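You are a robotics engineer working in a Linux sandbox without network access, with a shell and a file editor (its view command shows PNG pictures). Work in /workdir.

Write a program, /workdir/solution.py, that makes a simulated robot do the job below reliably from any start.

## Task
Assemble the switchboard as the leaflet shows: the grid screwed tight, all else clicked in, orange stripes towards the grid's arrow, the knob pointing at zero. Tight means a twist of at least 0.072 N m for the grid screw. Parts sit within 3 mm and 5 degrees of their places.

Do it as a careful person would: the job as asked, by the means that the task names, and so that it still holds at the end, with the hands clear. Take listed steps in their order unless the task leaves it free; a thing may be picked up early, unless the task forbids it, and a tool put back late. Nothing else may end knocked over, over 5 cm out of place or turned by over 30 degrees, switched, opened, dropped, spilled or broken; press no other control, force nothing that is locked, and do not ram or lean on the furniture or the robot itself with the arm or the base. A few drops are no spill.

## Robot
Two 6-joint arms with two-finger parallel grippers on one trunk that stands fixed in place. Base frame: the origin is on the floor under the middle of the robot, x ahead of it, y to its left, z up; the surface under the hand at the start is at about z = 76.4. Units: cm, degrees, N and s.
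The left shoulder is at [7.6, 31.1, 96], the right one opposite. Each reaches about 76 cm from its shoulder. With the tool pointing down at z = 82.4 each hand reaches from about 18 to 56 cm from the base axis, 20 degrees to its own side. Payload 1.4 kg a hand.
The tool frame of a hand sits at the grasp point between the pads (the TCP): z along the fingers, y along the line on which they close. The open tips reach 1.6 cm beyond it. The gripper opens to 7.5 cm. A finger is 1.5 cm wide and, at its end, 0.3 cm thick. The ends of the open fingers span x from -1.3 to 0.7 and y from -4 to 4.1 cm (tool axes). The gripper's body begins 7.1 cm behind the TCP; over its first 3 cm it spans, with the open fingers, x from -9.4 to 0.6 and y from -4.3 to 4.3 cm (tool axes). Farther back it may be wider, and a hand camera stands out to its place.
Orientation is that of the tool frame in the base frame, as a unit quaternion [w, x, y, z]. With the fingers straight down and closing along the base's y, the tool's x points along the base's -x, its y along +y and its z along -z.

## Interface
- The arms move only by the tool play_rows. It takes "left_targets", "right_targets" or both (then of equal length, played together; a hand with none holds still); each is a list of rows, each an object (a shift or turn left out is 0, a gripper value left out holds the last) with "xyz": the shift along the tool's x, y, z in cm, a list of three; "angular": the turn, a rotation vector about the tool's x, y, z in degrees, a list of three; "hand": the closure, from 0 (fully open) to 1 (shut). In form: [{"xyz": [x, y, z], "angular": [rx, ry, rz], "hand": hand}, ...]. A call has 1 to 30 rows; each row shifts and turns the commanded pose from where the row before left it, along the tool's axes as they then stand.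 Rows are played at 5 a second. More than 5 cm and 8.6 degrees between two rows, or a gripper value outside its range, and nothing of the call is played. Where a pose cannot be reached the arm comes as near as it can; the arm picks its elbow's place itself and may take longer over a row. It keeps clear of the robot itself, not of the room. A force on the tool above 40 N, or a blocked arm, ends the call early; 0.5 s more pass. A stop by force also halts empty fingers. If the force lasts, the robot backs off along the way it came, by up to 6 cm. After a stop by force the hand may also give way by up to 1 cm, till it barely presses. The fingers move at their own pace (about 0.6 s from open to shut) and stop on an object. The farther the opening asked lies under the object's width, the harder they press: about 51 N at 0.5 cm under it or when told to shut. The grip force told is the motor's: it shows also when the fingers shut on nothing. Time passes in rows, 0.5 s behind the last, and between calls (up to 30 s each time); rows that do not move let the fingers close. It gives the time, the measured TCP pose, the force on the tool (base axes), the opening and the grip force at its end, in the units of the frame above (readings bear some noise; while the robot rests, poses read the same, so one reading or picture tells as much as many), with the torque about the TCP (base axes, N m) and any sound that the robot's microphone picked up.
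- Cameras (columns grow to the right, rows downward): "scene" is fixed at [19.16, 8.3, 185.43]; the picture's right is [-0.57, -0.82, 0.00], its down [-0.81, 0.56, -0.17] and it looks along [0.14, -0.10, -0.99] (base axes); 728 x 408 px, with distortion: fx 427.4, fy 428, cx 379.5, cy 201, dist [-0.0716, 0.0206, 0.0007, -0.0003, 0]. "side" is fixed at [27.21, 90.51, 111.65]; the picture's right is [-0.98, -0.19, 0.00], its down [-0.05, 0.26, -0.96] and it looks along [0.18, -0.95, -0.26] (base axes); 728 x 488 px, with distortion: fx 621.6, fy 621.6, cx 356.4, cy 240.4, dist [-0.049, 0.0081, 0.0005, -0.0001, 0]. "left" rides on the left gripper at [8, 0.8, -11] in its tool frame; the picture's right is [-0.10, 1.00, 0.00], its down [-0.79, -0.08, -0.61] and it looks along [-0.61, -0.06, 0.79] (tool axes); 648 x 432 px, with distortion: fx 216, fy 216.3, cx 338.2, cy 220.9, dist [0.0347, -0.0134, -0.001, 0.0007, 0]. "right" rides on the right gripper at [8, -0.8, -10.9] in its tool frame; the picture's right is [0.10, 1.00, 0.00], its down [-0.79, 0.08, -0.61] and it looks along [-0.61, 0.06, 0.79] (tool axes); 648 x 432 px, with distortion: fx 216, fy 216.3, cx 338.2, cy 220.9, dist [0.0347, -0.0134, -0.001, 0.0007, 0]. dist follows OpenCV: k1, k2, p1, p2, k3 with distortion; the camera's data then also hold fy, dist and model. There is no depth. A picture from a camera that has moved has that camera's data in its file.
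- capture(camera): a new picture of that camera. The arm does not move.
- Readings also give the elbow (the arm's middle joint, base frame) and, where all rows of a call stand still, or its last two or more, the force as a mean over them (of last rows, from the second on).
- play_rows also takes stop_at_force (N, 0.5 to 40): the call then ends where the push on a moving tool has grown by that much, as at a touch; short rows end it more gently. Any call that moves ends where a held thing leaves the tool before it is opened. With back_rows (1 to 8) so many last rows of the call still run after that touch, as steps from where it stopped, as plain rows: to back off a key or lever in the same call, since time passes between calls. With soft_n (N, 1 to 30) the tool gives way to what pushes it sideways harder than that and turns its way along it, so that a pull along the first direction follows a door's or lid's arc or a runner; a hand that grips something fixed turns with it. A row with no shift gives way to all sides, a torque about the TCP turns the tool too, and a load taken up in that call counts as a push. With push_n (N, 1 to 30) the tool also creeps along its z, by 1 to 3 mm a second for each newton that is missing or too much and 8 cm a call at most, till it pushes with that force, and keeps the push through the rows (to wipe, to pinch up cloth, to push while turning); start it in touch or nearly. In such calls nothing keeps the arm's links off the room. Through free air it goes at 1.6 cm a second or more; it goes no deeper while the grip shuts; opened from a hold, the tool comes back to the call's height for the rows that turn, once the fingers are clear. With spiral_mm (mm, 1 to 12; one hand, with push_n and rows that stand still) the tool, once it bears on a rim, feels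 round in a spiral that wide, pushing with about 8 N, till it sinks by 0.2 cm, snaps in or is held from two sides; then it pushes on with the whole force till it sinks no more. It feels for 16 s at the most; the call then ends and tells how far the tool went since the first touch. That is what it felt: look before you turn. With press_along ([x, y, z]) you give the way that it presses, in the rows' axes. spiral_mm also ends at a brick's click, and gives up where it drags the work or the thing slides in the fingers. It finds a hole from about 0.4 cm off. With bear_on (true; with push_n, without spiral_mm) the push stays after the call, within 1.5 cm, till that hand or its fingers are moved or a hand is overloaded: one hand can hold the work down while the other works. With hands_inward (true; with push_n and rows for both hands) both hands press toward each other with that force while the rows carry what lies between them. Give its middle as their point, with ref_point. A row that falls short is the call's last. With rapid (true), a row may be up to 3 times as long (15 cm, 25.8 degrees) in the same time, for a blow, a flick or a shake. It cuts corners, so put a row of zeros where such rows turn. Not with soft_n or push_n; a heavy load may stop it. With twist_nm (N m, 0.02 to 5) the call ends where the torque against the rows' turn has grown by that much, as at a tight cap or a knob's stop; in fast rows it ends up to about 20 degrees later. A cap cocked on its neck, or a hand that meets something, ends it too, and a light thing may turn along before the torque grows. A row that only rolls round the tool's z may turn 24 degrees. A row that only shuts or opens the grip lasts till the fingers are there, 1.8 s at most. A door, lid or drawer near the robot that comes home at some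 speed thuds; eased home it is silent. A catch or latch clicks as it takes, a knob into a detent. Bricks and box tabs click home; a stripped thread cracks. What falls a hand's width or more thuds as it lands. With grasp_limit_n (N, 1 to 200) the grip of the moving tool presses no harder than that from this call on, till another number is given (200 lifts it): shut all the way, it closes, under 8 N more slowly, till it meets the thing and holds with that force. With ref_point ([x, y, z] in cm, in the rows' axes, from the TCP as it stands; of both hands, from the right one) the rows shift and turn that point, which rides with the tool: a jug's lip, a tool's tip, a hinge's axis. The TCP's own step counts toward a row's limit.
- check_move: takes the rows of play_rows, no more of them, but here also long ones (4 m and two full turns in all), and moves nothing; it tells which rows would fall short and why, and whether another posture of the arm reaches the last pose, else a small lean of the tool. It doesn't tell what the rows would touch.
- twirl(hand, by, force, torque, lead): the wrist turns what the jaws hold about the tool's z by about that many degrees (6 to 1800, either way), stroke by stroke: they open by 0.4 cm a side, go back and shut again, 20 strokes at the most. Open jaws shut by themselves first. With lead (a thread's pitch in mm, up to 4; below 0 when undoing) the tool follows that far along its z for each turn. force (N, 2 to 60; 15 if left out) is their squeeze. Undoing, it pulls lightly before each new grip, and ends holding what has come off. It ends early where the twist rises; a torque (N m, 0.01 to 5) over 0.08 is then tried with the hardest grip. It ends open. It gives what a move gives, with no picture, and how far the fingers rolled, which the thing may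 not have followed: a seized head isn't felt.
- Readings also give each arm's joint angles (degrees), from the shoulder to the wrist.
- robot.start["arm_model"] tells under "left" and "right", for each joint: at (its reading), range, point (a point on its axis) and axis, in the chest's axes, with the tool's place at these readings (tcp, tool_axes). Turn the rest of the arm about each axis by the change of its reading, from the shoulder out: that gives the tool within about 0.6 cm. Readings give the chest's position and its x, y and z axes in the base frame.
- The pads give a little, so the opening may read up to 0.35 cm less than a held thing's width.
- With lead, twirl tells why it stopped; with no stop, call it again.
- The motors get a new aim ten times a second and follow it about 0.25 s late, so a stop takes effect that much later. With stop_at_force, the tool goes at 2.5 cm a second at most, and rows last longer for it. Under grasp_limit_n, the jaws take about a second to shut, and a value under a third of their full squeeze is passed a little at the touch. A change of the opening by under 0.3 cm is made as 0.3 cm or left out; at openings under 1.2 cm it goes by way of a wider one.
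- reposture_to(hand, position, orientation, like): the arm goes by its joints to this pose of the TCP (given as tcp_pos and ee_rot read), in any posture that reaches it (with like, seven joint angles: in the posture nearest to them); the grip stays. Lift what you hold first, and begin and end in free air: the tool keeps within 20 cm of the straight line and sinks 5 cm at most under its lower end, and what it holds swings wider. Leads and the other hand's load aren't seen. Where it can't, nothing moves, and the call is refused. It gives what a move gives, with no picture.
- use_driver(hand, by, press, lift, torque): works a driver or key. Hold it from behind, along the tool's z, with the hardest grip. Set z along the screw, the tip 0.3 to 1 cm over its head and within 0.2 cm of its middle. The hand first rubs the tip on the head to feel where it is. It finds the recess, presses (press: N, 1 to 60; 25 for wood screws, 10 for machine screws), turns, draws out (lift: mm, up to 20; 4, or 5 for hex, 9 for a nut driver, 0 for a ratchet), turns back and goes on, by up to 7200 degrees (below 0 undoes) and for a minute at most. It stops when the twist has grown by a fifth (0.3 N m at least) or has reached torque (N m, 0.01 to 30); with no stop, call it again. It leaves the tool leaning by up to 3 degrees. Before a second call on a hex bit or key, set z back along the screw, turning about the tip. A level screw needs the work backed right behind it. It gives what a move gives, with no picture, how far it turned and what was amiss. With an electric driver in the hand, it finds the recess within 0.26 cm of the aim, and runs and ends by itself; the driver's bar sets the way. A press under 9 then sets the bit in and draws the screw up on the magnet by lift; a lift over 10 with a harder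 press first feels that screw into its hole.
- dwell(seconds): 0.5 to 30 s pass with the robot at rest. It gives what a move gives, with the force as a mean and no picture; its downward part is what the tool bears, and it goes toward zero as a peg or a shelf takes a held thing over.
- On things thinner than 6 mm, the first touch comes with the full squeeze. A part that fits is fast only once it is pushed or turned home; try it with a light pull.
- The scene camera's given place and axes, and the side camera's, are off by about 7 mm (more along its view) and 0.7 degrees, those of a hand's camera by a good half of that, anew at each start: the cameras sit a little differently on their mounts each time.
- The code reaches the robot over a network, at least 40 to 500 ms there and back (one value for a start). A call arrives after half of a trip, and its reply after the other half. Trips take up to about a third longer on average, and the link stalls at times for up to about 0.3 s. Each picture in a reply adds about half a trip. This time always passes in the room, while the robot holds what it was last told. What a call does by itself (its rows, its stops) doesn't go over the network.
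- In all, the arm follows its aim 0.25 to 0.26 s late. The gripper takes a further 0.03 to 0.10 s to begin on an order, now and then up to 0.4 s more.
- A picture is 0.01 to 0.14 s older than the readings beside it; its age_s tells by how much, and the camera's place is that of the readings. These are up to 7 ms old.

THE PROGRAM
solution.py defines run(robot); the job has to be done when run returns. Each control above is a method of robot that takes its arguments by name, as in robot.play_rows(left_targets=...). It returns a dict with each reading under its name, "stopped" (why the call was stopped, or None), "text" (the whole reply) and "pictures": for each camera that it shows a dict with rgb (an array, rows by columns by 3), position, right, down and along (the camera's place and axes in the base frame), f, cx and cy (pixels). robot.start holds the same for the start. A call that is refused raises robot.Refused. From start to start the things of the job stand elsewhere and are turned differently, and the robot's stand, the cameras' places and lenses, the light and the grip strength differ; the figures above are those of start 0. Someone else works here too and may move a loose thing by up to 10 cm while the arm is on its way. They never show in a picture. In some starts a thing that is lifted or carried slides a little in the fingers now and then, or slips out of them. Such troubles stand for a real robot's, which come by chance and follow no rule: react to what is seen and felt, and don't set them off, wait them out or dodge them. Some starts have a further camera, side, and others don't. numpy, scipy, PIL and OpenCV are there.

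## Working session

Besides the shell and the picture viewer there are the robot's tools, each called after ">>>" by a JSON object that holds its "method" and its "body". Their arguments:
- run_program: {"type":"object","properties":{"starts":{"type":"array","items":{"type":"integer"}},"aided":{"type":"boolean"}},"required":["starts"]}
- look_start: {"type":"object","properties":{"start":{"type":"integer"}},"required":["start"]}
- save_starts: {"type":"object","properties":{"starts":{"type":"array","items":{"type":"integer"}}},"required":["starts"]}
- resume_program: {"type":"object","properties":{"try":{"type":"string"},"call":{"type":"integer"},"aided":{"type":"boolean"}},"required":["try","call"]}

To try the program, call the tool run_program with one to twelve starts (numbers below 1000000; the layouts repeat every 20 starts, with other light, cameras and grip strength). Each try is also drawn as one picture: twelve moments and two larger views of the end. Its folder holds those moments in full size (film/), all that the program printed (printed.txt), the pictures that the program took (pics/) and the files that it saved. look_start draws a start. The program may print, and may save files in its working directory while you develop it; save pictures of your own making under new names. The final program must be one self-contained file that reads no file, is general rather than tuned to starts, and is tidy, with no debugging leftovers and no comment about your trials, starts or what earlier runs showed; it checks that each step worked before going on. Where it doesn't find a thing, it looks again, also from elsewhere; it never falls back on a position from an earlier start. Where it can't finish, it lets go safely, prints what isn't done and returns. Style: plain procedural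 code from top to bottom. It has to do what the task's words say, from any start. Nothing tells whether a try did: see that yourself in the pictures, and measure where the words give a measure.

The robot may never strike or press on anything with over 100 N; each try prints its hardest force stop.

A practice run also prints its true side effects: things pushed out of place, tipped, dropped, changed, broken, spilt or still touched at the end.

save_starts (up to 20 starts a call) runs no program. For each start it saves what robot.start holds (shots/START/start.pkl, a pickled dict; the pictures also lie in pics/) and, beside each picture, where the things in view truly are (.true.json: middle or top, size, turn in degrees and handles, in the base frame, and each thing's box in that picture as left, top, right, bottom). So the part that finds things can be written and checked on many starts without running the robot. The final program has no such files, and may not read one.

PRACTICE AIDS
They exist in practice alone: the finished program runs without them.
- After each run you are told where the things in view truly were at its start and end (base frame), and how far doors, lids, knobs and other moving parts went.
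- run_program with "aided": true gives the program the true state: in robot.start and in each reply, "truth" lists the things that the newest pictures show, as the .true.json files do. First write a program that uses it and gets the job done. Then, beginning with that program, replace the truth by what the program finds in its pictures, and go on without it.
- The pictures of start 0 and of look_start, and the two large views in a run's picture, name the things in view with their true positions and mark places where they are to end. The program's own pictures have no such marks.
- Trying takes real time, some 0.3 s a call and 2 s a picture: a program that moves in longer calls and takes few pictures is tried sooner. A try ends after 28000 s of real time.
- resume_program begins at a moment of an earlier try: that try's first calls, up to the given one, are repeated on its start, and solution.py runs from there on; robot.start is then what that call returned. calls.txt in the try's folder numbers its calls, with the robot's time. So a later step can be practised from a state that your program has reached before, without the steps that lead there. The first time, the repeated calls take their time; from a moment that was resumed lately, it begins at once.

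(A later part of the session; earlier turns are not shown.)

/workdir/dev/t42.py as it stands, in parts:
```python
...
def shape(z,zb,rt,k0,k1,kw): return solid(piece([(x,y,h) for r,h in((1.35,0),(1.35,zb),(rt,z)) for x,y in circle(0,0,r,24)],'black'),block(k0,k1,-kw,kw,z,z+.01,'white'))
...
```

>>> {"method": "run_program", "body": {"starts": [200,201,202,203,206,207,209,210,211,213,215,216]}}

```text
start 200: the program ran to its end; ended at 1405 s after 846 calls; force stops 0; side effects: none; picture: runs/054_start200/film.png
truly, at the start (base frame, cm): surface box middle [44.5, 7.0, 79.1], turned -90.0 degrees; module grid middle [58.0, 31.5, 78.8], turned -90.0 degrees; grid screw middle [63.5, 2.2, 78.1], turned -90.0 degrees; grid screw middle [63.5, -2.2, 78.1], turned -90.0 degrees; rocker switch module middle [43.0, 22.0, 79.0], turned -90.0 degrees; rocker switch module middle [43.0, 27.8, 79.0], turned -90.0 degrees; rocker switch module middle [43.0, 33.6, 79.0], turned -90.0 degrees; rocker switch module middle [43.0, 39.4, 79.0], turned -90.0 degrees; red indicator module middle [32.1, -28.2, 78.3], turned 180.0 degrees; black fuse module middle [38.6, -22.4, 78.5], turned -3.0 degrees; three-pin module middle [28.7, -17.8, 77.8], turned 57.0 degrees; fan regulator module middle [46.2, -22.0, 79.1], turned -90.0 degrees; regulator knob middle [46.6, -14.4, 78.1], turned -170.0 degrees; face plate middle [58.5, -18.5, 78.7], turned -90.0 degrees; yellow t-shirt middle [37.7, -57.7, 77.5], its own corners (two of the hem, then the upper outer ends) [[48.6, -55.0, 77.7], [48.5, -62.5, 77.2], [40.6, -64.4, 77.3], [40.6, -51.4, 77.5]], the middle of its top edge [48.8, -57.3, 77.3], 29% lying open; right tool box catch middle [63.8, -57.7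, 89.6], turned to 0.0 degrees (shut 0.0, open 100.0)
truly, at the end (base frame, cm): surface box middle [45.3, 8.2, 79.1], turned -90.0 degrees; module grid middle [45.3, 8.3, 81.1], turned -90.0 degrees; grid screw middle [45.3, 16.0, 80.5], turned -73.0 degrees; grid screw middle [45.3, 0.4, 80.5], turned -76.0 degrees; rocker switch module middle [49.1, 13.5, 81.2], turned -90.0 degrees; rocker switch module middle [49.2, 10.9, 81.2], turned -90.0 degrees; rocker switch module middle [49.2, 8.3, 81.2], turned -90.0 degrees; rocker switch module middle [49.2, 5.7, 81.2], turned -90.0 degrees; red indicator module middle [49.2, 3.1, 81.1], turned 90.0 degrees; black fuse module middle [41.4, 8.3, 81.1], turned 90.0 degrees; three-pin module middle [41.3, 12.2, 80.9], turned -90.0 degrees; fan regulator module middle [41.4, 4.4, 81.4], turned -90.0 degrees; regulator knob middle [41.4, 4.4, 83.2], turned -91.0 degrees; face plate middle [45.3, 8.3, 81.8], turned -90.0 degrees; yellow t-shirt middle [37.7, -57.7, 77.5], its own corners (two of the hem, then the upper outer ends) [[48.6, -55.0, 77.7], [48.5, -62.5, 77.2], [40.6, -64.4, 77.3], [40.6, -51.4, 77.5]], the middle of its top edge [48.8, -57.3, 77.3], 29% lying open; switchboard kit board middle [50.0, 7.0, 77.2], turned -90.0 degrees
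truly, parts that move: right tool box catch turns from 0 (shut) to 100 (open) degrees: 0 at the start, 0 to 0 on the way, 0 at the end
The switchboard is assembled.

start 201: the program ran to its end; ended at 1623 s after 730 calls; force stops 0; side effects: none; picture: runs/054_start201/film.png
truly, at the start (base frame, cm): surface box middle [39.5, 7.0, 79.1], turned -90.0 degrees; module grid middle [53.0, 31.5, 78.8], turned -90.0 degrees; grid screw middle [63.3, 3.8, 76.7], turned 156.0 degrees; grid screw middle [58.5, -2.2, 78.1], turned -90.0 degrees; rocker switch module middle [38.0, 22.0, 79.0], turned -90.0 degrees; rocker switch module middle [38.0, 27.8, 79.0], turned -90.0 degrees; rocker switch module middle [38.0, 33.6, 79.0], turned -90.0 degrees; rocker switch module middle [38.0, 39.4, 79.0], turned -90.0 degrees; red indicator module middle [39.6, -28.4, 78.5], turned -123.0 degrees; black fuse module middle [26.7, -20.5, 78.2], turned -180.0 degrees; three-pin module middle [24.6, -12.2, 77.8], turned 7.0 degrees; fan regulator module middle [41.2, -22.0, 79.1], turned -90.0 degrees; regulator knob middle [41.0, -10.5, 78.1], turned -90.0 degrees; face plate middle [53.5, -18.5, 78.7], turned -90.0 degrees; switchboard kit board middle [45.0, 7.0, 77.2], turned -90.0 degrees; cross screwdriver middle [52.5, 6.9, 78.8], turned -90.0 degrees
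truly, at the end (base frame, cm): surface box middle [39.3, 7.5, 79.1], turned -92.0 degrees; module grid middle [39.3, 7.6, 81.1], turned -92.0 degrees; grid screw middle [37.6, 12.8, 78.0], turned -66.0 degrees; grid screw middle [39.6, 15.3, 80.5], turned 29.0 degrees; rocker switch module middle [38.0, 22.0, 79.0], turned -90.0 degrees; rocker switch module middle [38.0, 27.8, 79.0], turned -90.0 degrees; rocker switch module middle [38.0, 33.6, 79.0], turned -90.0 degrees; rocker switch module middle [38.0, 39.4, 79.0], turned -90.0 degrees; red indicator module middle [39.6, -28.4, 78.5], turned -123.0 degrees; black fuse module middle [26.5, -20.5, 78.2], turned -180.0 degrees; three-pin module middle [24.6, -12.2, 77.8], turned 7.0 degrees; fan regulator module middle [41.1, -22.1, 79.1], turned -90.0 degrees; regulator knob middle [41.0, -10.5, 78.1], turned -90.0 degrees; face plate middle [53.5, -18.5, 78.7], turned -90.0 degrees; yellow t-shirt middle [32.6, -57.8, 77.5], its own corners (two of the hem, then the upper outer ends) [[43.6, -55.0, 77.7], [43.5, -62.5, 77.2], [35.6, -64.4, 77.3], [35.6, -51.4, 77.5]], the middle of its top edge [43.8, -57.3, 77.3], 29% lying open; right tool box catch middle [58.8, -57.7, 89.6], turned to 0.0 degrees (shut 0.0, open 100.0)
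truly, parts that move: right tool box catch turns from 0 (shut) to 100 (open) degrees: 0 at the start, 0 to 0 on the way, 0 at the end
Not done: the tightening of the screws and all steps after it

start 202: the program ran to its end; ended at 1660 s after 876 calls; force stops 0; side effects: none; picture: runs/054_start202/film.png
truly, at the start (base frame, cm): surface box middle [44.0, -11.6, 79.1], turned -89.0 degrees; module grid middle [57.0, 13.2, 78.8], turned -89.0 degrees; grid screw middle [63.1, -16.0, 78.1], turned -89.0 degrees; grid screw middle [63.2, -20.4, 78.1], turned -89.0 degrees; rocker switch module middle [42.2, 3.4, 79.0], turned -89.0 degrees; rocker switch module middle [42.1, 9.2, 79.0], turned -89.0 degrees; rocker switch module middle [42.0, 15.0, 79.0], turned -89.0 degrees; rocker switch module middle [41.8, 20.8, 79.0], turned -89.0 degrees; red indicator module middle [32.9, -29.2, 78.5], turned 149.0 degrees; black fuse module middle [45.7, -42.1, 78.5], turned 67.0 degrees; three-pin module middle [43.0, -35.2, 78.7], turned -45.0 degrees; fan regulator module middle [31.6, -46.0, 78.8], turned 164.0 degrees; regulator knob middle [40.8, -28.3, 78.1], turned 78.0 degrees; face plate middle [58.5, -36.8, 78.7], turned -89.0 degrees; switchboard kit board middle [49.5, -11.4, 77.2], turned -89.0 degrees; cross screwdriver middle [57.0, -11.3, 78.8], turned -88.0 degrees
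truly, at the end (base frame, cm): surface box middle [44.0, -12.0, 79.1], turned -90.0 degrees; module grid middle [44.0, -11.9, 81.1], turned -90.0 degrees; grid screw middle [44.0, -19.8, 80.5], turned -133.0 degrees; grid screw middle [44.0, -4.2, 80.5], turned -99.0 degrees; rocker switch module middle [47.9, -6.7, 81.3], turned -90.0 degrees; rocker switch module middle [47.9, -9.3, 81.2], turned -90.0 degrees; rocker switch module middle [47.9, -11.9, 81.2], turned -91.0 degrees; rocker switch module middle [47.9, -14.5, 81.2], turned -90.0 degrees; red indicator module middle [47.9, -17.1, 81.1], turned -90.0 degrees; black fuse module middle [40.1, -11.9, 81.2], turned -90.0 degrees; three-pin module middle [40.1, -8.0, 80.9], turned -90.0 degrees; fan regulator module middle [40.1, -15.8, 81.4], turned -90.0 degrees; regulator knob middle [40.1, -15.8, 83.2], turned -89.0 degrees; face plate middle [44.0, -11.9, 81.8], turned -90.0 degrees; switchboard kit board middle [49.5, -11.4, 77.2], turned -89.0 degrees
The switchboard is assembled.

start 203: the program ran to its end; ended at 1676 s after 845 calls; force stops 0; side effects: none; picture: runs/054_start203/film.png
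truly, at the start (base frame, cm): surface box middle [39.5, 2.0, 79.1], turned -90.0 degrees; module grid middle [53.0, 26.5, 78.8], turned -90.0 degrees; grid screw middle [58.5, -2.8, 78.1], turned -90.0 degrees; rocker switch module middle [38.0, 17.0, 79.0], turned -90.0 degrees; rocker switch module middle [38.0, 22.8, 79.0], turned -90.0 degrees; rocker switch module middle [38.0, 28.6, 79.0], turned -90.0 degrees; rocker switch module middle [38.0, 34.4, 79.0], turned -90.0 degrees; red indicator module middle [26.5, -14.4, 78.2], turned 180.0 degrees; black fuse module middle [31.3, -21.6, 78.5], turned 144.0 degrees; three-pin module middle [32.6, -29.6, 78.7], turned -84.0 degrees; fan regulator module middle [39.5, -25.4, 79.1], turned -95.0 degrees; regulator knob middle [39.8, -18.9, 78.1], turned -14.0 degrees; face plate middle [53.5, -23.5, 78.7], turned -90.0 degrees; switchboard kit board middle [45.0, 2.0, 77.2], turned -90.0 degrees; cross screwdriver middle [52.5, 1.9, 78.8], turned -90.0 degrees
truly, at the end (base frame, cm): surface box middle [39.0, 2.8, 79.1], turned -92.0 degrees; module grid middle [38.9, 2.9, 81.1], turned -92.0 degrees; grid screw middle [39.3, 10.6, 80.5], turned 40.0 degrees; rocker switch module middle [42.7, 0.1, 81.2], turned -92.0 degrees; rocker switch module middle [43.0, 7.9, 81.2], turned -93.0 degrees; rocker switch module middle [42.9, 5.3, 81.2], turned -92.0 degrees; rocker switch module middle [42.9, 2.7, 81.2], turned -92.0 degrees; red indicator module middle [42.6, -2.5, 81.2], turned 88.0 degrees; black fuse module middle [35.0, 3.0, 81.2], turned 88.0 degrees; three-pin module middle [35.2, 6.9, 80.9], turned -92.0 degrees; fan regulator module middle [34.9, -0.9, 81.4], turned -93.0 degrees; regulator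 knob middle [34.9, -0.9, 83.2], turned -93.0 degrees; face plate middle [38.9, 2.9, 81.8], turned -92.0 degrees; yellow t-shirt middle [32.6, -62.8, 77.5], its own corners (two of the hem, then the upper outer ends) [[43.6, -60.0, 77.7], [43.5, -67.5, 77.2], [35.6, -69.4, 77.3], [35.6, -56.4, 77.5]], the middle of its top edge [43.8, -62.3, 77.3], 29% lying open; right tool box catch middle [58.8, -62.7, 89.6], turned to 0.0 degrees (shut 0.0, open 100.0); switchboard kit board middle [45.0, 2.0, 77.2], turned -90.0 degrees
truly, parts that move: right tool box catch turns from 0 (shut) to 100 (open) degrees: 0 at the start, 0 to 0 on the way, 0 at the end
The switchboard is assembled.

start 206: the program ran to its end; ended at 1793 s after 966 calls; force stops 0; side effects: none; picture: runs/054_start206/film.png
truly, at the start (base frame, cm): surface box middle [39.5, 2.0, 79.1], turned -90.0 degrees; module grid middle [53.0, 26.5, 78.8], turned -90.0 degrees; grid screw middle [62.8, -2.3, 76.7], turned -117.0 degrees; grid screw middle [63.1, -5.7, 77.2], turned -33.0 degrees; rocker switch module middle [38.0, 17.0, 79.0], turned -90.0 degrees; rocker switch module middle [38.0, 22.8, 79.0], turned -90.0 degrees; rocker switch module middle [38.0, 28.6, 79.0], turned -90.0 degrees; rocker switch module middle [38.0, 34.4, 79.0], turned -90.0 degrees; red indicator module middle [26.0, -27.2, 78.1], turned 170.0 degrees; black fuse module middle [24.0, -14.4, 77.6], turned -113.0 degrees; three-pin module middle [33.5, -27.0, 78.7], turned -90.0 degrees; fan regulator module middle [40.3, -29.1, 79.1], turned 69.0 degrees; regulator knob middle [36.6, -12.5, 78.1], turned 26.0 degrees; face plate middle [53.5, -23.5, 78.7], turned -90.0 degrees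; switchboard kit board middle [45.0, 2.0, 77.2], turned -90.0 degrees; cross screwdriver middle [52.5, 1.9, 78.8], turned -90.0 degrees
truly, at the end (base frame, cm): surface box middle [39.1, 2.4, 79.1], turned -83.0 degrees; module grid middle [39.1, 2.4, 81.1], turned -83.0 degrees; grid screw middle [38.2, 10.2, 80.5], turned 108.0 degrees; grid screw middle [40.0, -5.3, 80.5], turned -92.0 degrees; rocker switch module middle [42.3, 8.1, 81.2], turned -83.0 degrees; rocker switch module middle [42.7, 5.5, 81.3], turned -83.0 degrees; rocker switch module middle [43.0, 2.9, 81.2], turned -83.0 degrees; rocker switch module middle [43.3, 0.3, 81.2], turned -83.0 degrees; red indicator module middle [43.6, -2.3, 81.1], turned 97.0 degrees; black fuse module middle [35.3, 1.9, 81.2], turned 97.0 degrees; three-pin module middle [34.7, 5.8, 80.9], turned -83.0 degrees; fan regulator module middle [35.7, -1.9, 81.4], turned -83.0 degrees; regulator knob middle [35.7, -1.9, 83.2], turned -83.0 degrees; face plate middle [39.1, 2.4, 81.8], turned -83.0 degrees; yellow t-shirt middle [32.6, -62.8, 77.5], its own corners (two of the hem, then the upper outer ends) [[43.6, -60.0, 77.7], [43.5, -67.5, 77.2], [35.6, -69.4, 77.3], [35.6, -56.4, 77.5]], the middle of its top edge [43.8, -62.3, 77.3], 29% lying open
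truly, parts that move: right tool box catch turns from 0 (shut) to 100 (open) degrees: 0 at the start, 0 to 0 on the way, 0 at the end
The switchboard is assembled.

start 207: the program ran to its end; ended at 1322 s after 807 calls; force stops 0; side effects: none; picture: runs/054_start207/film.png
truly, at the start (base frame, cm): surface box middle [39.5, 7.0, 79.1], turned -90.0 degrees; module grid middle [53.0, 31.5, 78.8], turned -90.0 degrees; grid screw middle [58.5, 2.2, 78.1], turned -90.0 degrees; grid screw middle [58.5, -2.2, 78.1], turned -90.0 degrees; rocker switch module middle [38.0, 22.0, 79.0], turned -90.0 degrees; rocker switch module middle [38.0, 27.8, 79.0], turned -90.0 degrees; rocker switch module middle [38.0, 33.6, 79.0], turned -90.0 degrees; rocker switch module middle [38.0, 39.4, 79.0], turned -90.0 degrees; red indicator module middle [25.9, -22.6, 78.1], turned 180.0 degrees; black fuse module middle [26.1, -8.4, 78.1], turned -164.0 degrees; three-pin module middle [40.7, -27.9, 78.7], turned -64.0 degrees; fan regulator module middle [35.7, -9.4, 79.1], turned 154.0 degrees; regulator knob middle [31.1, -15.7, 78.1], turned 168.0 degrees; face plate middle [53.5, -18.5, 78.7], turned -90.0 degrees; switchboard kit board middle [45.0, 7.0, 77.2], turned -90.0 degrees; cross screwdriver middle [52.5, 6.9, 78.8], turned -90.0 degrees
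truly, at the end (base frame, cm): surface box middle [39.3, 7.8, 79.1], turned -87.0 degrees; module grid middle [39.2, 7.9, 81.1], turned -87.0 degrees; grid screw middle [38.9, 15.6, 80.5], turned -132.0 degrees; grid screw middle [39.8, 0.0, 80.5], turned -96.0 degrees; rocker switch module middle [42.9, 13.3, 81.2], turned -87.0 degrees; rocker switch module middle [43.0, 10.7, 81.2], turned -87.0 degrees; rocker switch module middle [43.2, 8.1, 81.3], turned -87.0 degrees; rocker switch module middle [43.3, 5.5, 81.2], turned -87.0 degrees; red indicator module middle [43.4, 2.9, 81.1], turned 93.0 degrees; black fuse module middle [35.4, 7.6, 81.2], turned 93.0 degrees; three-pin module middle [35.1, 11.6, 80.9], turned -87.0 degrees; fan regulator module middle [35.6, 3.8, 81.4], turned -87.0 degrees; regulator knob middle [35.6, 3.8, 83.2], turned -86.0 degrees; face plate middle [39.2, 7.9, 81.8], turned -87.0 degrees; yellow t-shirt middle [32.6, -57.8, 77.5], its own corners (two of the hem, then the upper outer ends) [[43.6, -55.0, 77.7], [43.5, -62.5, 77.2], [35.6, -64.4, 77.3], [35.6, -51.4, 77.5]], the middle of its top edge [43.8, -57.3, 77.3], 29% lying open; right tool box catch middle [58.8, -57.7, 89.6], turned to 0.0 degrees (shut 0.0, open 100.0)
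truly, parts that move: right tool box catch turns from 0 (shut) to 100 (open) degrees: 0 at the start, 0 to 0 on the way, 0 at the end
The switchboard is assembled.

start 209: the program ran to its end; ended at 1095 s after 574 calls; force stops 0; side effects: none; picture: runs/054_start209/film.png
truly, at the start (base frame, cm): surface box middle [44.5, 2.0, 79.1], turned -90.0 degrees; module grid middle [58.0, 26.5, 78.8], turned -90.0 degrees; grid screw middle [67.3, -4.6, 77.2], turned -45.0 degrees; grid screw middle [63.5, -7.2, 78.1], turned -90.0 degrees; rocker switch module middle [43.0, 17.0, 79.0], turned -90.0 degrees; rocker switch module middle [43.0, 22.8, 79.0], turned -90.0 degrees; rocker switch module middle [43.0, 28.6, 79.0], turned -90.0 degrees; rocker switch module middle [43.0, 34.4, 79.0], turned -90.0 degrees; red indicator module middle [37.1, -23.6, 78.5], turned 84.0 degrees; black fuse module middle [31.2, -29.7, 78.2], turned -180.0 degrees; three-pin module middle [30.0, -20.2, 77.8], turned -80.0 degrees; fan regulator module middle [45.6, -24.6, 79.1], turned 81.0 degrees; regulator knob middle [39.8, -13.9, 78.1], turned -154.0 degrees; face plate middle [58.5, -23.5, 78.7], turned -90.0 degrees; switchboard kit board middle [50.0, 2.0, 77.2], turned -90.0 degrees; cross screwdriver middle [57.5, 1.9, 78.8], turned -90.0 degrees
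truly, at the end (base frame, cm): surface box middle [49.0, 0.5, 79.1], turned -103.0 degrees; module grid middle [49.0, 0.5, 81.1], turned -103.0 degrees; grid screw middle [50.7, 8.1, 81.0], turned 122.0 degrees; grid screw middle [47.2, -7.1, 81.0], turned -89.0 degrees; rocker switch module middle [46.9, 16.2, 79.0], turned -94.0 degrees; rocker switch module middle [46.9, 23.0, 78.5], turned -107.0 degrees; rocker switch module middle [47.1, 31.4, 79.0], turned -86.0 degrees; rocker switch module middle [47.9, 34.0, 79.0], turned -87.0 degrees; red indicator module middle [38.2, -23.9, 78.5], turned 80.0 degrees; black fuse module middle [30.5, -29.6, 77.6], turned -98.0 degrees; three-pin module middle [30.0, -20.2, 77.8], turned -80.0 degrees; fan regulator module middle [46.6, -25.4, 79.1], turned 77.0 degrees; regulator knob middle [41.6, -14.4, 78.1], turned -158.0 degrees; face plate middle [59.6, -25.2, 78.7], turned -94.0 degrees; yellow t-shirt middle [37.6, -62.8, 77.5], its own corners (two of the hem, then the upper outer ends) [[48.6, -60.0, 77.7], [48.5, -67.5, 77.2], [40.6, -69.4, 77.3], [40.6, -56.4, 77.5]], the middle of its top edge [48.8, -62.3, 77.3], 29% lying open
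Not done: the tightening of the screws and all steps after it

start 210: the program ran to its end; ended at 1625 s after 895 calls; force stops 0; side effects: none; picture: runs/054_start210/film.png
truly, at the start (base frame, cm): surface box middle [39.5, -13.0, 79.1], turned -90.0 degrees; module grid middle [53.0, 11.5, 78.8], turned -90.0 degrees; grid screw middle [63.7, -19.5, 77.1], turned -1.0 degrees; grid screw middle [61.7, -26.9, 77.6], turned 37.0 degrees; rocker switch module middle [38.0, 2.0, 79.0], turned -90.0 degrees; rocker switch module middle [38.0, 7.8, 79.0], turned -90.0 degrees; rocker switch module middle [38.0, 13.6, 79.0], turned -90.0 degrees; rocker switch module middle [38.0, 19.4, 79.0], turned -90.0 degrees; red indicator module middle [29.8, -26.9, 78.5], turned 171.0 degrees; black fuse module middle [29.4, -35.1, 78.5], turned -56.0 degrees; three-pin module middle [32.6, -43.9, 78.7], turned -104.0 degrees; fan regulator module middle [41.2, -45.8, 79.1], turned -74.0 degrees; regulator knob middle [41.0, -30.5, 78.1], turned -90.0 degrees; face plate middle [53.5, -38.5, 78.7], turned -90.0 degrees; switchboard kit board middle [45.0, -13.0, 77.2], turned -90.0 degrees; cross screwdriver middle [52.5, -13.1, 78.8], turned -90.0 degrees
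truly, at the end (base frame, cm): surface box middle [39.8, -12.1, 79.1], turned -87.0 degrees; module grid middle [39.8, -12.1, 81.1], turned -87.0 degrees; grid screw middle [40.2, -19.9, 80.5], turned 88.0 degrees; grid screw middle [39.3, -4.4, 80.5], turned 59.0 degrees; rocker switch module middle [43.4, -6.6, 81.2], turned -87.0 degrees; rocker switch module middle [43.6, -9.2, 81.2], turned -87.0 degrees; rocker switch module middle [43.7, -11.8, 81.2], turned -87.0 degrees; rocker switch module middle [43.9, -14.4, 81.2], turned -86.0 degrees; red indicator module middle [44.0, -17.1, 81.1], turned 93.0 degrees; black fuse module middle [36.0, -12.3, 81.2], turned -87.0 degrees; three-pin module middle [35.7, -8.4, 80.9], turned -86.0 degrees; fan regulator module middle [36.1, -16.2, 81.4], turned -87.0 degrees; regulator knob middle [36.1, -16.2, 83.2], turned -87.0 degrees; face plate middle [39.8, -12.1, 81.8], turned -87.0 degrees; switchboard kit board middle [45.0, -13.0, 77.2], turned -90.0 degrees; cross screwdriver middle [52.5, -13.0, 78.8], turned -89.0 degrees
truly, parts that move: right tool box catch turns from 0 (shut) to 100 (open) degrees: 0 at the start, 0 to 0 on the way, 0 at the end
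The switchboard is assembled.

start 211: the program ran to its end; ended at 1755 s after 853 calls; force stops 0; side effects: none; picture: runs/054_start211/film.png
truly, at the start (base frame, cm): surface box middle [34.5, 7.0, 79.1], turned -90.0 degrees; module grid middle [48.0, 31.5, 78.8], turned -90.0 degrees; grid screw middle [53.5, 2.2, 78.1], turned -90.0 degrees; grid screw middle [55.9, 0.8, 77.6], turned 121.0 degrees; rocker switch module middle [33.0, 22.0, 79.0], turned -90.0 degrees; rocker switch module middle [33.0, 27.8, 79.0], turned -90.0 degrees; rocker switch module middle [33.0, 33.6, 79.0], turned -90.0 degrees; rocker switch module middle [33.0, 39.4, 79.0], turned -90.0 degrees; red indicator module middle [21.7, -27.6, 78.2], turned 180.0 degrees; black fuse module middle [32.7, -28.8, 78.5], turned 108.0 degrees; three-pin module middle [23.9, -14.6, 78.7], turned -9.0 degrees; fan regulator module middle [36.2, -22.0, 79.1], turned -90.0 degrees; regulator knob middle [33.2, -12.3, 78.1], turned -70.0 degrees; face plate middle [48.5, -18.5, 78.7], turned -90.0 degrees; switchboard kit board middle [40.0, 7.0, 77.2], turned -90.0 degrees; cross screwdriver middle [47.5, 6.9, 78.8], turned -90.0 degrees
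truly, at the end (base frame, cm): surface box middle [35.4, 7.3, 79.1], turned -89.0 degrees; module grid middle [35.5, 7.4, 81.1], turned -89.0 degrees; grid screw middle [35.3, 15.1, 80.5], turned -76.0 degrees; grid screw middle [35.5, -0.5, 80.5], turned -75.0 degrees; rocker switch module middle [39.3, 12.7, 81.2], turned -89.0 degrees; rocker switch module middle [39.4, 10.1, 81.3], turned -89.0 degrees; rocker switch module middle [39.4, 7.5, 81.2], turned -90.0 degrees; rocker switch module middle [39.4, 4.9, 81.2], turned -89.0 degrees; red indicator module middle [39.4, 2.2, 81.1], turned -89.0 degrees; black fuse module middle [31.6, 7.4, 81.2], turned -89.0 degrees; three-pin module middle [31.5, 11.3, 80.9], turned -90.0 degrees; fan regulator module middle [31.6, 3.5, 81.4], turned -90.0 degrees; regulator knob middle [31.6, 3.5, 83.2], turned -90.0 degrees; face plate middle [35.5, 7.4, 81.8], turned -89.0 degrees; yellow t-shirt middle [27.6, -57.8, 77.5], its own corners (two of the hem, then the upper outer ends) [[38.6, -55.0, 77.7], [38.5, -62.5, 77.2], [30.6, -64.4, 77.3], [30.6, -51.4, 77.5]], the middle of its top edge [38.8, -57.3, 77.3], 29% lying open; right tool box catch middle [53.8, -57.7, 89.6], turned to 0.0 degrees (shut 0.0, open 100.0)
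truly, parts that move: right tool box catch turns from 0 (shut) to 100 (open) degrees: 0 at the start, 0 to 0 on the way, 0 at the end
The switchboard is assembled.

start 213: the program ran to its end; ended at 1519 s after 834 calls; force stops 0; side effects: none; picture: runs/054_start213/film.png
truly, at the start (base frame, cm): surface box middle [44.5, 2.0, 79.1], turned -90.0 degrees; module grid middle [58.0, 26.5, 78.8], turned -90.0 degrees; rocker switch module middle [43.0, 17.0, 79.0], turned -90.0 degrees; rocker switch module middle [43.0, 22.8, 79.0], turned -90.0 degrees; rocker switch module middle [43.0, 28.6, 79.0], turned -90.0 degrees; rocker switch module middle [43.0, 34.4, 79.0], turned -90.0 degrees; red indicator module middle [37.1, -12.5, 78.5], turned 130.0 degrees; black fuse module middle [34.6, -19.3, 78.5], turned -11.0 degrees; three-pin module middle [31.5, -30.1, 78.4], turned -9.0 degrees; fan regulator module middle [40.8, -24.6, 79.1], turned -94.0 degrees; regulator knob middle [44.4, -17.7, 78.1], turned -76.0 degrees; face plate middle [58.5, -23.5, 78.7], turned -90.0 degrees; yellow t-shirt middle [37.6, -62.8, 77.5], its own corners (two of the hem, then the upper outer ends) [[48.6, -60.0, 77.7], [48.5, -67.5, 77.2], [40.6, -69.4, 77.3], [40.6, -56.4, 77.5]], the middle of its top edge [48.8, -62.3, 77.3], 29% lying open; right tool box catch middle [63.8, -62.7, 89.6], turned to 0.0 degrees (shut 0.0, open 100.0)
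truly, at the end (base frame, cm): surface box middle [44.7, 4.3, 79.1], turned -87.0 degrees; module grid middle [44.7, 4.3, 81.1], turned -87.0 degrees; grid screw middle [44.3, 12.0, 80.5], turned -97.0 degrees; grid screw middle [45.2, -3.5, 80.5], turned -70.0 degrees; rocker switch module middle [48.4, 9.7, 81.3], turned -87.0 degrees; rocker switch module middle [48.5, 7.1, 81.2], turned -87.0 degrees; rocker switch module middle [48.6, 4.6, 81.2], turned -87.0 degrees; rocker switch module middle [48.8, 1.9, 81.2], turned -87.0 degrees; red indicator module middle [48.9, -0.7, 81.1], turned -87.0 degrees; black fuse module middle [40.9, 4.1, 81.1], turned 93.0 degrees; three-pin module middle [40.6, 8.0, 80.9], turned -87.0 degrees; fan regulator module middle [41.0, 0.2, 81.4], turned -87.0 degrees; regulator knob middle [41.0, 0.2, 83.2], turned -86.0 degrees; face plate middle [44.7, 4.3, 81.8], turned -87.0 degrees; yellow t-shirt middle [37.6, -62.8, 77.5], its own corners (two of the hem, then the upper outer ends) [[48.6, -60.0, 77.7], [48.5, -67.5, 77.2], [40.6, -69.4, 77.3], [40.6, -56.4, 77.5]], the middle of its top edge [48.8, -62.3, 77.3], 29% lying open
truly, parts that move: right tool box catch turns from 0 (shut) to 100 (open) degrees: 0 at the start, 0 to 0 on the way, 0 at the end
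The switchboard is assembled.

start 215: the program ran to its end; ended at 2030 s after 1243 calls; force stops 0; side effects: none; picture: runs/054_start215/film.png
truly, at the start (base frame, cm): surface box middle [49.5, -13.0, 79.1], turned -90.0 degrees; module grid middle [63.0, 11.5, 78.8], turned -90.0 degrees; grid screw middle [71.7, -17.4, 77.6], turned 55.0 degrees; grid screw middle [67.9, -26.5, 77.6], turned -89.0 degrees; rocker switch module middle [48.0, 2.0, 79.0], turned -90.0 degrees; rocker switch module middle [48.0, 7.8, 79.0], turned -90.0 degrees; rocker switch module middle [48.0, 13.6, 79.0], turned -90.0 degrees; rocker switch module middle [48.0, 19.4, 79.0], turned -90.0 degrees; red indicator module middle [38.7, -43.7, 78.5], turned 179.0 degrees; black fuse module middle [49.9, -37.2, 78.5], turned 76.0 degrees; three-pin module middle [34.8, -33.0, 77.8], turned 2.0 degrees; fan regulator module middle [50.6, -45.1, 79.1], turned 78.0 degrees; regulator knob middle [51.2, -28.4, 78.1], turned -115.0 degrees; face plate middle [63.5, -38.5, 78.7], turned -90.0 degrees; switchboard kit board middle [55.0, -13.0, 77.2], turned -90.0 degrees; cross screwdriver middle [62.5, -13.1, 78.8], turned -90.0 degrees
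truly, at the end (base frame, cm): surface box middle [49.7, -11.8, 79.1], turned -80.0 degrees; module grid middle [49.7, -11.8, 81.1], turned -80.0 degrees; grid screw middle [51.0, -19.5, 80.5], turned -112.0 degrees; grid screw middle [48.4, -4.1, 80.5], turned 140.0 degrees; rocker switch module middle [52.7, -6.0, 81.2], turned -80.0 degrees; rocker switch module middle [53.2, -8.6, 81.2], turned -80.0 degrees; rocker switch module middle [53.6, -11.2, 81.3], turned -80.0 degrees; rocker switch module middle [54.0, -13.7, 81.2], turned -80.0 degrees; red indicator module middle [54.5, -16.3, 81.0], turned 100.0 degrees; black fuse module middle [45.9, -12.5, 81.2], turned -80.0 degrees; three-pin module middle [45.2, -8.7, 80.9], turned -80.0 degrees; fan regulator module middle [46.6, -16.3, 81.4], turned -80.0 degrees; regulator knob middle [46.6, -16.3, 83.2], turned -81.0 degrees; face plate middle [49.7, -11.8, 81.8], turned -80.0 degrees; switchboard kit board middle [55.0, -13.0, 77.2], turned -90.0 degrees
truly, parts that move: right tool box catch turns from 0 (shut) to 100 (open) degrees: 0 at the start, 0 to 0 on the way, 0 at the end
The switchboard is assembled.

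start 216: the program ran to its end; ended at 1673 s after 1001 calls; force stops 0; side effects: none; picture: runs/054_start216/film.png
truly, at the start (base frame, cm): surface box middle [33.0, -11.7, 79.1], turned -87.0 degrees; module grid middle [45.1, 13.5, 78.8], turned -87.0 degrees; grid screw middle [55.8, -21.6, 77.6], turned 64.0 degrees; rocker switch module middle [30.6, 3.2, 79.0], turned -87.0 degrees; rocker switch module middle [30.3, 8.9, 79.0], turned -87.0 degrees; rocker switch module middle [30.0, 14.7, 79.0], turned -87.0 degrees; rocker switch module middle [29.7, 20.5, 79.0], turned -87.0 degrees; red indicator module middle [20.7, -32.5, 78.1], turned -158.0 degrees; black fuse module middle [31.1, -28.0, 78.5], turned -1.0 degrees; three-pin module middle [24.1, -42.8, 78.7], turned 54.0 degrees; fan regulator module middle [36.3, -40.6, 79.1], turned -87.0 degrees; regulator knob middle [35.0, -33.8, 78.1], turned 3.0 degrees; face plate middle [48.4, -36.4, 78.7], turned -87.0 degrees; switchboard kit board middle [38.5, -11.4, 77.2], turned -87.0 degrees; cross screwdriver middle [46.0, -11.0, 78.8], turned -86.0 degrees; yellow t-shirt middle [27.7, -77.7, 77.5], its own corners (two of the hem, then the upper outer ends) [[38.6, -75.0, 77.7], [38.5, -82.5, 77.2], [30.6, -84.4, 77.3], [30.6, -71.4, 77.5]], the middle of its top edge [38.8, -77.3, 77.3], 29% lying open
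truly, at the end (base frame, cm): surface box middle [33.3, -10.7, 79.1], turned -81.0 degrees; module grid middle [33.3, -10.7, 81.1], turned -81.0 degrees; grid screw middle [34.5, -18.5, 80.5], turned -102.0 degrees; grid screw middle [32.2, -3.0, 80.5], turned 60.0 degrees; rocker switch module middle [36.4, -4.9, 81.2], turned -81.0 degrees; rocker switch module middle [36.8, -7.5, 81.2], turned -81.0 degrees; rocker switch module middle [37.2, -10.1, 81.2], turned -81.0 degrees; rocker switch module middle [37.6, -12.7, 81.2], turned -81.0 degrees; red indicator module middle [38.0, -15.3, 81.1], turned -81.0 degrees; black fuse module middle [29.5, -11.3, 81.2], turned 99.0 degrees; three-pin module middle [28.9, -7.4, 80.9], turned -81.0 degrees; fan regulator module middle [30.0, -15.1, 81.4], turned -81.0 degrees; regulator knob middle [30.0, -15.1, 83.2], turned -81.0 degrees; face plate middle [33.3, -10.7, 81.8], turned -81.0 degrees; switchboard kit board middle [38.5, -11.4, 77.2], turned -87.0 degrees; cross screwdriver middle [46.0, -11.0, 78.8], turned -86.0 degrees
The switchboard is assembled.
```

```bash
cd /workdir; for d in runs/054_*; do echo $d $(tail -1 $d/printed.txt) $(tail -1 $d/calls.txt | cut -c1-60); done
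```

```text
runs/054_start200 The switchboard is assembled. 846 1405.2 s play_rows
runs/054_start201 Not done: the tightening of the screws and all steps after it 730 1623.4 s play_rows
runs/054_start202 The switchboard is assembled. 876 1659.4 s play_rows
runs/054_start203 The switchboard is assembled. 845 1676.2 s play_rows
runs/054_start206 The switchboard is assembled. 966 1792.6 s play_rows
runs/054_start207 The switchboard is assembled. 807 1322.3 s play_rows
runs/054_start209 Not done: the tightening of the screws and all steps after it 574 1095.2 s play_rows
runs/054_start210 The switchboard is assembled. 895 1624.8 s play_rows
runs/054_start211 The switchboard is assembled. 853 1754.7 s play_rows
runs/054_start213 The switchboard is assembled. 834 1518.8 s play_rows
runs/054_start215 The switchboard is assembled. 1243 2030.1 s play_rows
runs/054_start216 The switchboard is assembled. 1001 1672.9 s play_rows
```

```bash
cd /workdir; ls runs/054_start209 runs/054_start209/film; ls runs/054_start209/pics | wc -l; head -5 runs/054_start209/calls.txt; cmp solution.py /tmp/final_A.py
```

```text
runs/054_start209:
calls.txt
film
film.png
pics
printed.txt
solution.py

runs/054_start209/film:
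00_0s.png
01_32s.png
02_59s.png
03_131s.png
04_181s.png
05_268s.png
06_339s.png
07_476s.png
08_668s.png
09_874s.png
10_971s.png
11_1095s.png
372
1 2.8 s play_rows
2 5.1 s play_rows
3 5.2 s capture
4 10.7 s play_rows
5 11.7 s play_rows
```

View /workdir/runs/054_start209/film.png

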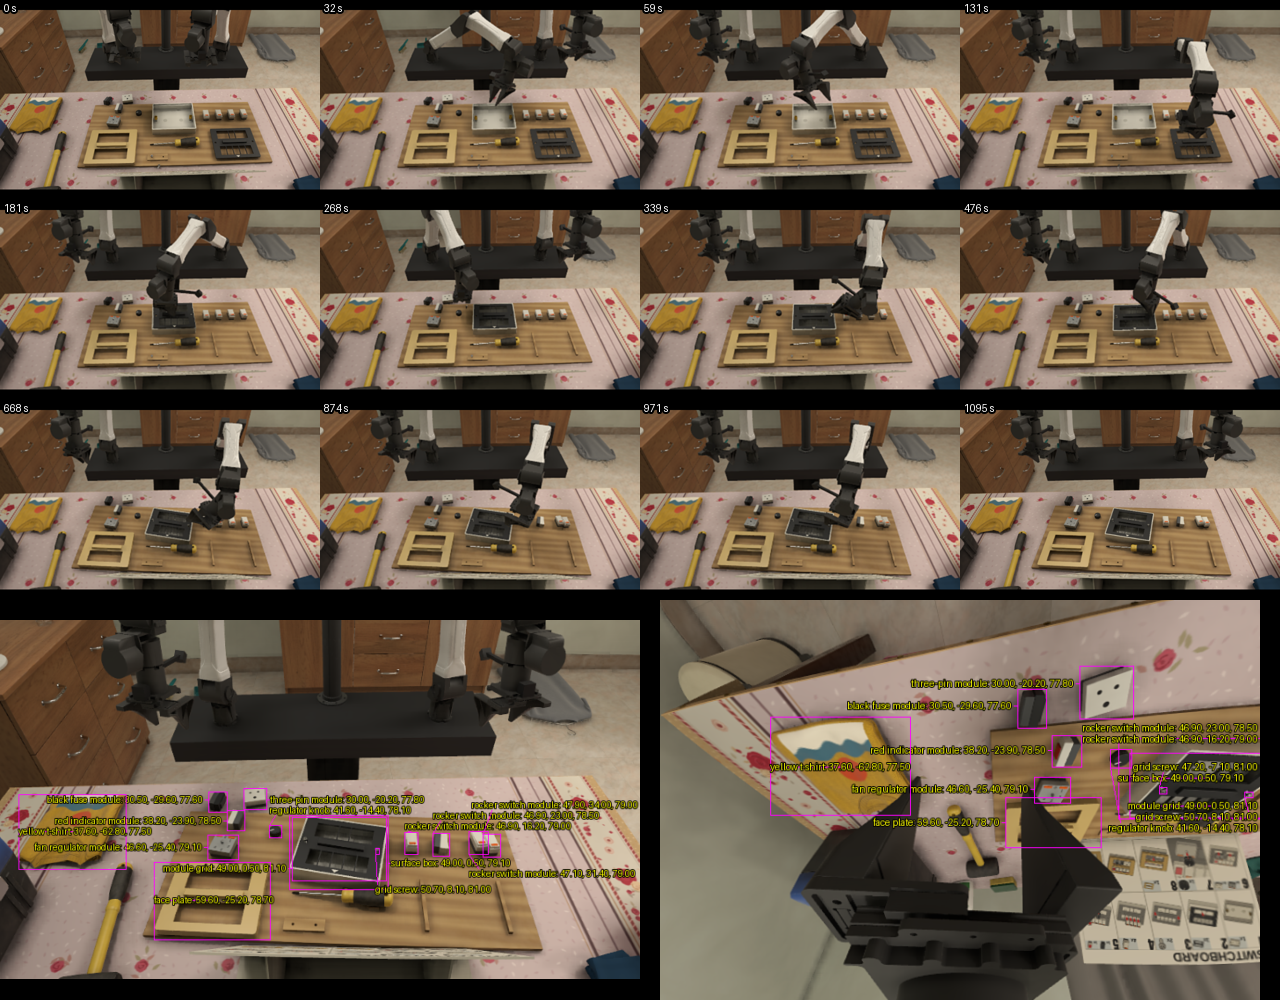

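View /workdir/runs/054_start201/film.png

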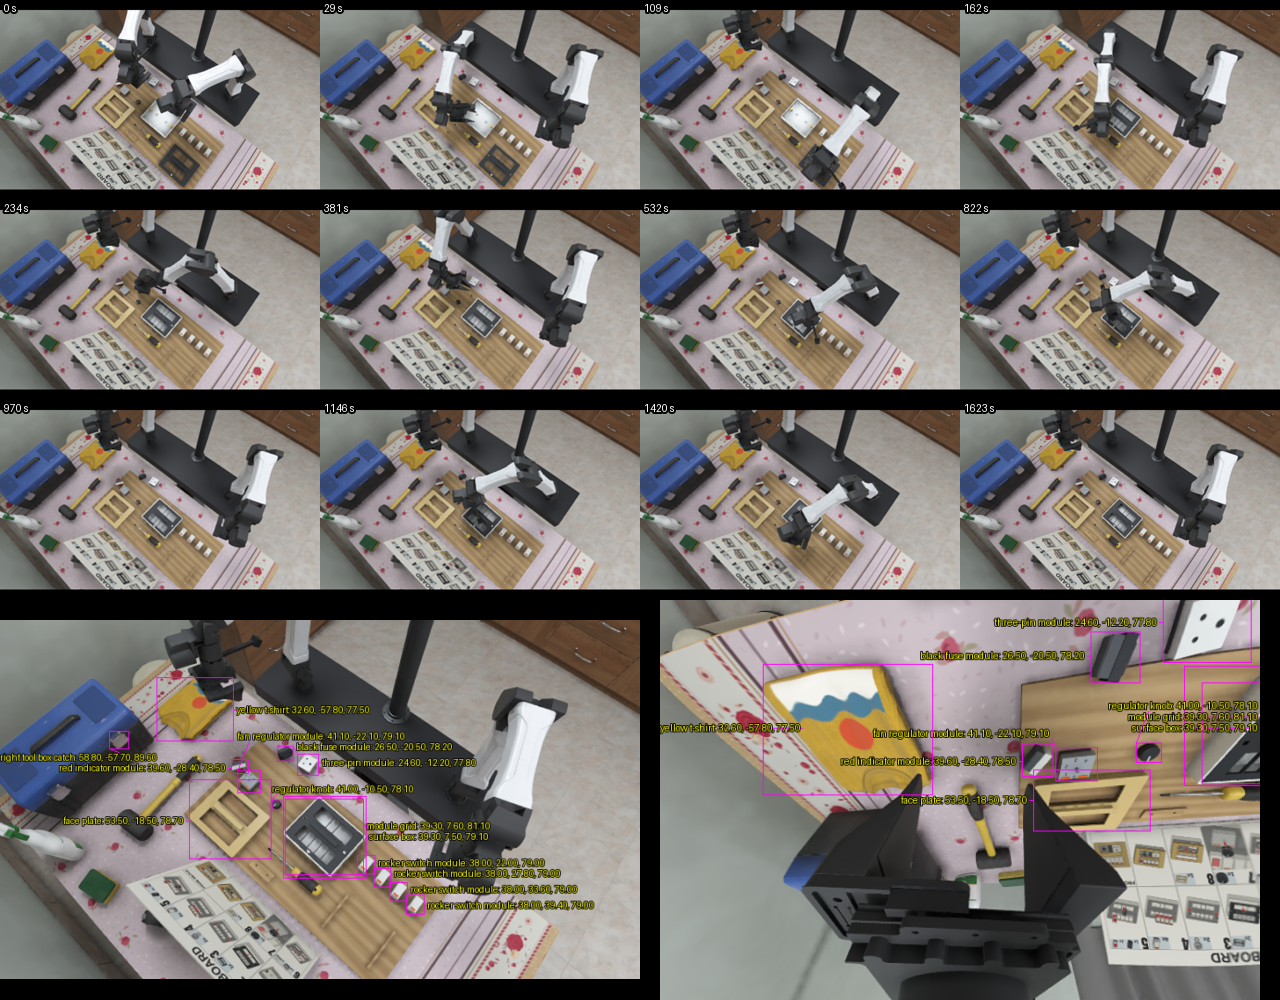

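```bash
cd /workdir; python3 - <<'EOF'
import cv2,glob,numpy as np
fs=sorted(glob.glob('runs/054_start209/film/*.png'))
ims=[cv2.imread(f) for f in fs[6:12]]
print(ims[0].shape)
H,W=ims[0].shape[:2]
ims=[cv2.resize(i[int(.1*H):,int(.25*W):int(.95*W)],None,fx=1.4,fy=1.4) for i in ims]
cv2.imwrite('v/t.png',np.vstack([np.hstack(ims[i:i+2]) for i in (0,2,4)]))
EOF
ls runs/054_start209/pics | head -8; ls runs/054_start209/pics | tail -4; awk '{printf "%s:%s%s ", $1,$2,($4=="capture"?"C":($4=="play_rows"?"":$4))}' runs/054_start209/calls.txt | cut -c1-6000; cat runs/054_start209/pics/$(ls runs/054_start209/pics | grep json | tail -1)
```

```text
(400, 640, 3)
000_left.json
000_left.png
000_right.json
000_right.png
000_scene.json
000_scene.png
000_side.json
000_side.png
623_left.json
623_left.png
625_left.json
625_left.png
1:2.8 2:5.1 3:5.2C 4:10.7 5:11.7 6:11.8C 7:12.9 8:13.0C 9:14.2 10:14.3C 11:14.5C 12:15.5C 13:17.3 14:17.5C 15:19.9 16:20.0C 17:25.9 18:30.7 19:31.7 20:31.9C 21:33.0 22:33.1C 23:34.2 24:34.3C 25:34.6C 26:36.4 27:36.8C 28:39.8 29:39.9C 30:43.0 31:43.1C 32:45.3 33:45.4C 34:51.9 35:55.1 36:55.2C 37:59.2 38:59.4C 39:61.7 40:61.8C 41:64.7 42:64.8C 43:71.4 44:74.2 45:74.3C 46:77.7 47:77.8C 48:104.4 49:104.5C 50:107.4 51:107.6C 52:118.3 53:121.5 54:121.7C 55:123.8 56:123.9C 57:131.3 58:132.1 59:132.2C 60:134.6 61:134.7C 62:136.3 63:137.4 64:139.0 65:139.2C 66:142.8 67:142.9C 68:144.4 69:145.4 70:146.2 71:146.4C 72:148.2 73:149.4 74:151.7 75:152.5 76:153.3 77:154.2 78:155.0 79:156.0 80:158.2 81:159.1 82:159.9 83:160.7 84:161.6 85:162.6 86:164.8 87:165.7 88:166.5 89:167.3 90:168.4 91:170.8 92:171.7 93:172.5 94:173.4 95:174.2 96:175.2 97:177.5 98:178.3 99:179.2 100:180.1 101:181.2 102:183.4 103:184.2 104:185.5 105:186.5 106:186.6C 107:188.2 108:189.0 109:189.1C 110:191.0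 111:191.9 112:192.0C 113:194.1 114:195.0 115:195.1C 116:197.2 117:198.0 118:198.8 119:199.9 120:202.1 121:203.2 122:204.6 123:206.9 124:207.0C 125:209.0 126:209.1C 127:215.0 128:220.3 129:220.4C 130:224.3 131:224.4C 132:231.7 133:231.8C 134:233.0 135:233.2C 136:234.6 137:235.5 138:236.3 139:237.8 140:238.6 141:240.3 142:246.0 143:246.1C 144:247.8 145:248.9 146:249.9 147:251.3 148:253.4 149:253.6C 150:256.1 151:256.2C 152:267.6 153:268.4 154:268.6C 155:270.2 156:271.1 157:271.3C 158:273.4 159:274.2 160:275.1 161:276.9 162:278.2 163:279.9 164:281.4 165:281.5C 166:283.4 167:284.7 168:285.7 169:287.1 170:289.4 171:289.6C 172:293.8 173:293.9C 174:302.4 175:306.2 176:307.0 177:307.2C 178:309.2 179:309.3C 180:311.5 181:312.3 182:313.2 183:314.2 184:315.8 185:320.7 186:320.8C 187:322.3 188:323.2 189:325.0 190:325.9 191:326.7 192:327.5 193:327.7C 194:329.0 195:329.2C 196:330.5 197:331.5 198:333.8 199:335.0 200:336.2 201:337.3 202:338.7 203:341.4 204:341.5C 205:346.9 206:351.6 207:351.7C 208:358.8 209:359.7 210:359.8C 211:360.9 212:361.1C 213:362.9 214:363.9 215:365.5 216:368.8 217:368.9C 218:370.5 219:371.3 220:373.1 221:373.9 222:374.8 223:375.6 224:375.7C 225:377.6 226:377.7C 227:379.5 228:380.3 229:381.1 230:382.2 231:384.4 232:385.9 233:387.3 234:390.4 235:393.0 236:393.2C 237:394.4 238:395.5 239:396.7 240:402.6 241:403.6 242:409.6 243:409.8C 244:411.1 245:411.9 246:412.8 247:413.8 248:415.0 249:420.9 250:421.9 251:427.9 252:428.0C 253:429.3 254:430.1 255:431.2 256:432.4 257:438.7 258:439.7 259:445.9 260:446.1C 261:447.3 262:448.2 263:449.1 264:450.1 265:451.3 266:457.7 267:458.7 268:464.8 269:465.0C 270:466.2 271:467.1 272:468.1 273:469.4 274:475.6 275:476.6 276:482.7 277:482.8C 278:484.1 279:484.9 280:485.7 281:486.8 282:488.0 283:494.2 284:495.3 285:501.3 286:501.4C 287:502.8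 288:503.6 289:504.6 290:505.9 291:513.7 292:515.2 293:521.4 294:521.5C 295:523.1 296:524.0 297:525.0 298:526.2 299:532.1 300:533.3 301:539.5 302:539.7C 303:541.0 304:542.0 305:543.3 306:549.1 307:550.1 308:556.4 309:556.5C 310:557.8 311:558.6 312:559.5 313:560.5 314:561.8 315:569.6 316:570.6 317:576.9 318:577.0C 319:578.2 320:579.0 321:579.8 322:580.9 323:582.1 324:588.9 325:589.7 326:595.7 327:595.9C 328:597.1 329:598.1 330:599.1 331:600.0 332:600.8 333:601.9 334:602.9 335:604.0 336:605.7 337:605.8C 338:607.7 339:607.8C 340:614.0 341:614.2C 342:617.4 343:617.5C 344:618.8 345:619.6 346:620.5 347:621.5 348:622.7 349:628.6 350:629.6 351:636.2 352:636.3C 353:638.6 354:639.4 355:640.2 356:641.3 357:642.3 358:643.2 359:644.0 360:644.9 361:646.0 362:647.8 363:648.9 364:650.4 365:650.5C 366:653.2 367:653.3C 368:656.8 369:656.9C 370:659.6 371:659.8C 372:667.7 373:667.8C 374:671.5 375:671.6C 376:676.2 377:676.4C 378:679.2 379:679.3C 380:690.8 381:690.9C 382:692.9 383:693.1C 384:696.2 385:696.3C 386:699.3 387:699.4C 388:705.5 389:709.6 390:709.7C 391:712.6 392:712.7C 393:727.2 394:730.2 395:730.3C 396:733.7 397:733.8C 398:737.7 399:737.8C 400:740.1 401:740.2C 402:744.7 403:744.9C 404:747.5 405:747.6C 406:750.9 407:751.0C 408:753.7 409:753.8C 410:761.2 411:761.3C 412:764.0 413:764.1C 414:768.3 415:768.5C 416:771.6 417:771.7C 418:776.5 419:776.6C 420:779.2 421:779.3C 422:781.8 423:781.9C 424:789.0 425:789.1C 426:791.7 427:791.8C 428:796.0 429:796.1C 430:799.1 431:799.2C 432:804.1 433:804.2C 434:807.0 435:807.1C 436:810.3 437:810.5C 438:812.9 439:813.0C 440:820.0 441:820.1C 442:822.8 443:822.9C 444:827.1 445:827.2C 446:830.4 447:830.6C 448:835.5 449:835.6C 450:838.5 451:838.6C 452:842.2 453:842.3C 454:844.9 455:845.0C 456:853.2 457:853.4C 458:855.9 459:856.0C 460:860.1 461:860.2C 462:863.4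 463:863.5C 464:868.2 465:868.4C 466:871.2 467:871.3C 468:874.5 469:874.6C 470:877.4 471:877.5C 472:885.0 473:885.1C 474:887.8 475:887.9C 476:892.1 477:892.2C 478:895.5 479:895.6C 480:900.9 481:901.0C 482:904.0 483:904.1C 484:907.8 485:907.9C 486:910.5 487:910.6C 488:917.9 489:918.0C 490:920.7 491:920.8C 492:925.3 493:925.4C 494:928.6 495:928.8C 496:934.0 497:934.1C 498:936.8 499:936.9C 500:939.6 501:939.7C 502:947.1 503:947.2C 504:950.0 505:950.1C 506:953.9 507:954.0C 508:957.0 509:957.2C 510:962.3 511:962.4C 512:965.2 513:965.3C 514:968.0 515:968.1C 516:970.8 517:970.9C 518:979.2 519:979.3C 520:982.0 521:982.1C 522:986.5 523:986.6C 524:989.9 525:990.0C 526:994.8 527:994.9C 528:997.5 529:997.6C 530:1001.1 531:1001.2C 532:1004.0 533:1004.1C 534:1011.8 535:1011.9C 536:1014.4 537:1014.6C 538:1018.8 539:1018.9C 540:1022.2 541:1022.4C 542:1027.6 543:1027.7C 544:1030.8 545:1030.9C 546:1034.5 547:1034.6C 548:1037.3 549:1037.5C 550:1044.9 551:1045.0C 552:1047.8 553:1047.9C 554:1052.2 555:1052.3C 556:1055.6 557:1055.7C 558:1060.8 559:1060.9C 560:1063.8 561:1063.9C 562:1067.6 563:1067.7C 564:1070.4 565:1070.5C 566:1078.1 567:1078.3C 568:1080.8 569:1080.9C 570:1084.9 571:1085.0C 572:1088.2 573:1088.4C 574:1095.2 
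{"position": [42.93, 19.32, 90.03], "right": [-0.1805, 0.9192, -0.3501], "down": [0.5956, 0.3854, 0.7048], "along": [0.7827, -0.0812, -0.617], "f": 216.0, "cx": 338.2, "cy": 220.9, "fy": 216.3, "dist": [0.0347, -0.0134, -0.001, 0.0007, 0], "model": "radial", "age_s": 0.024}
```

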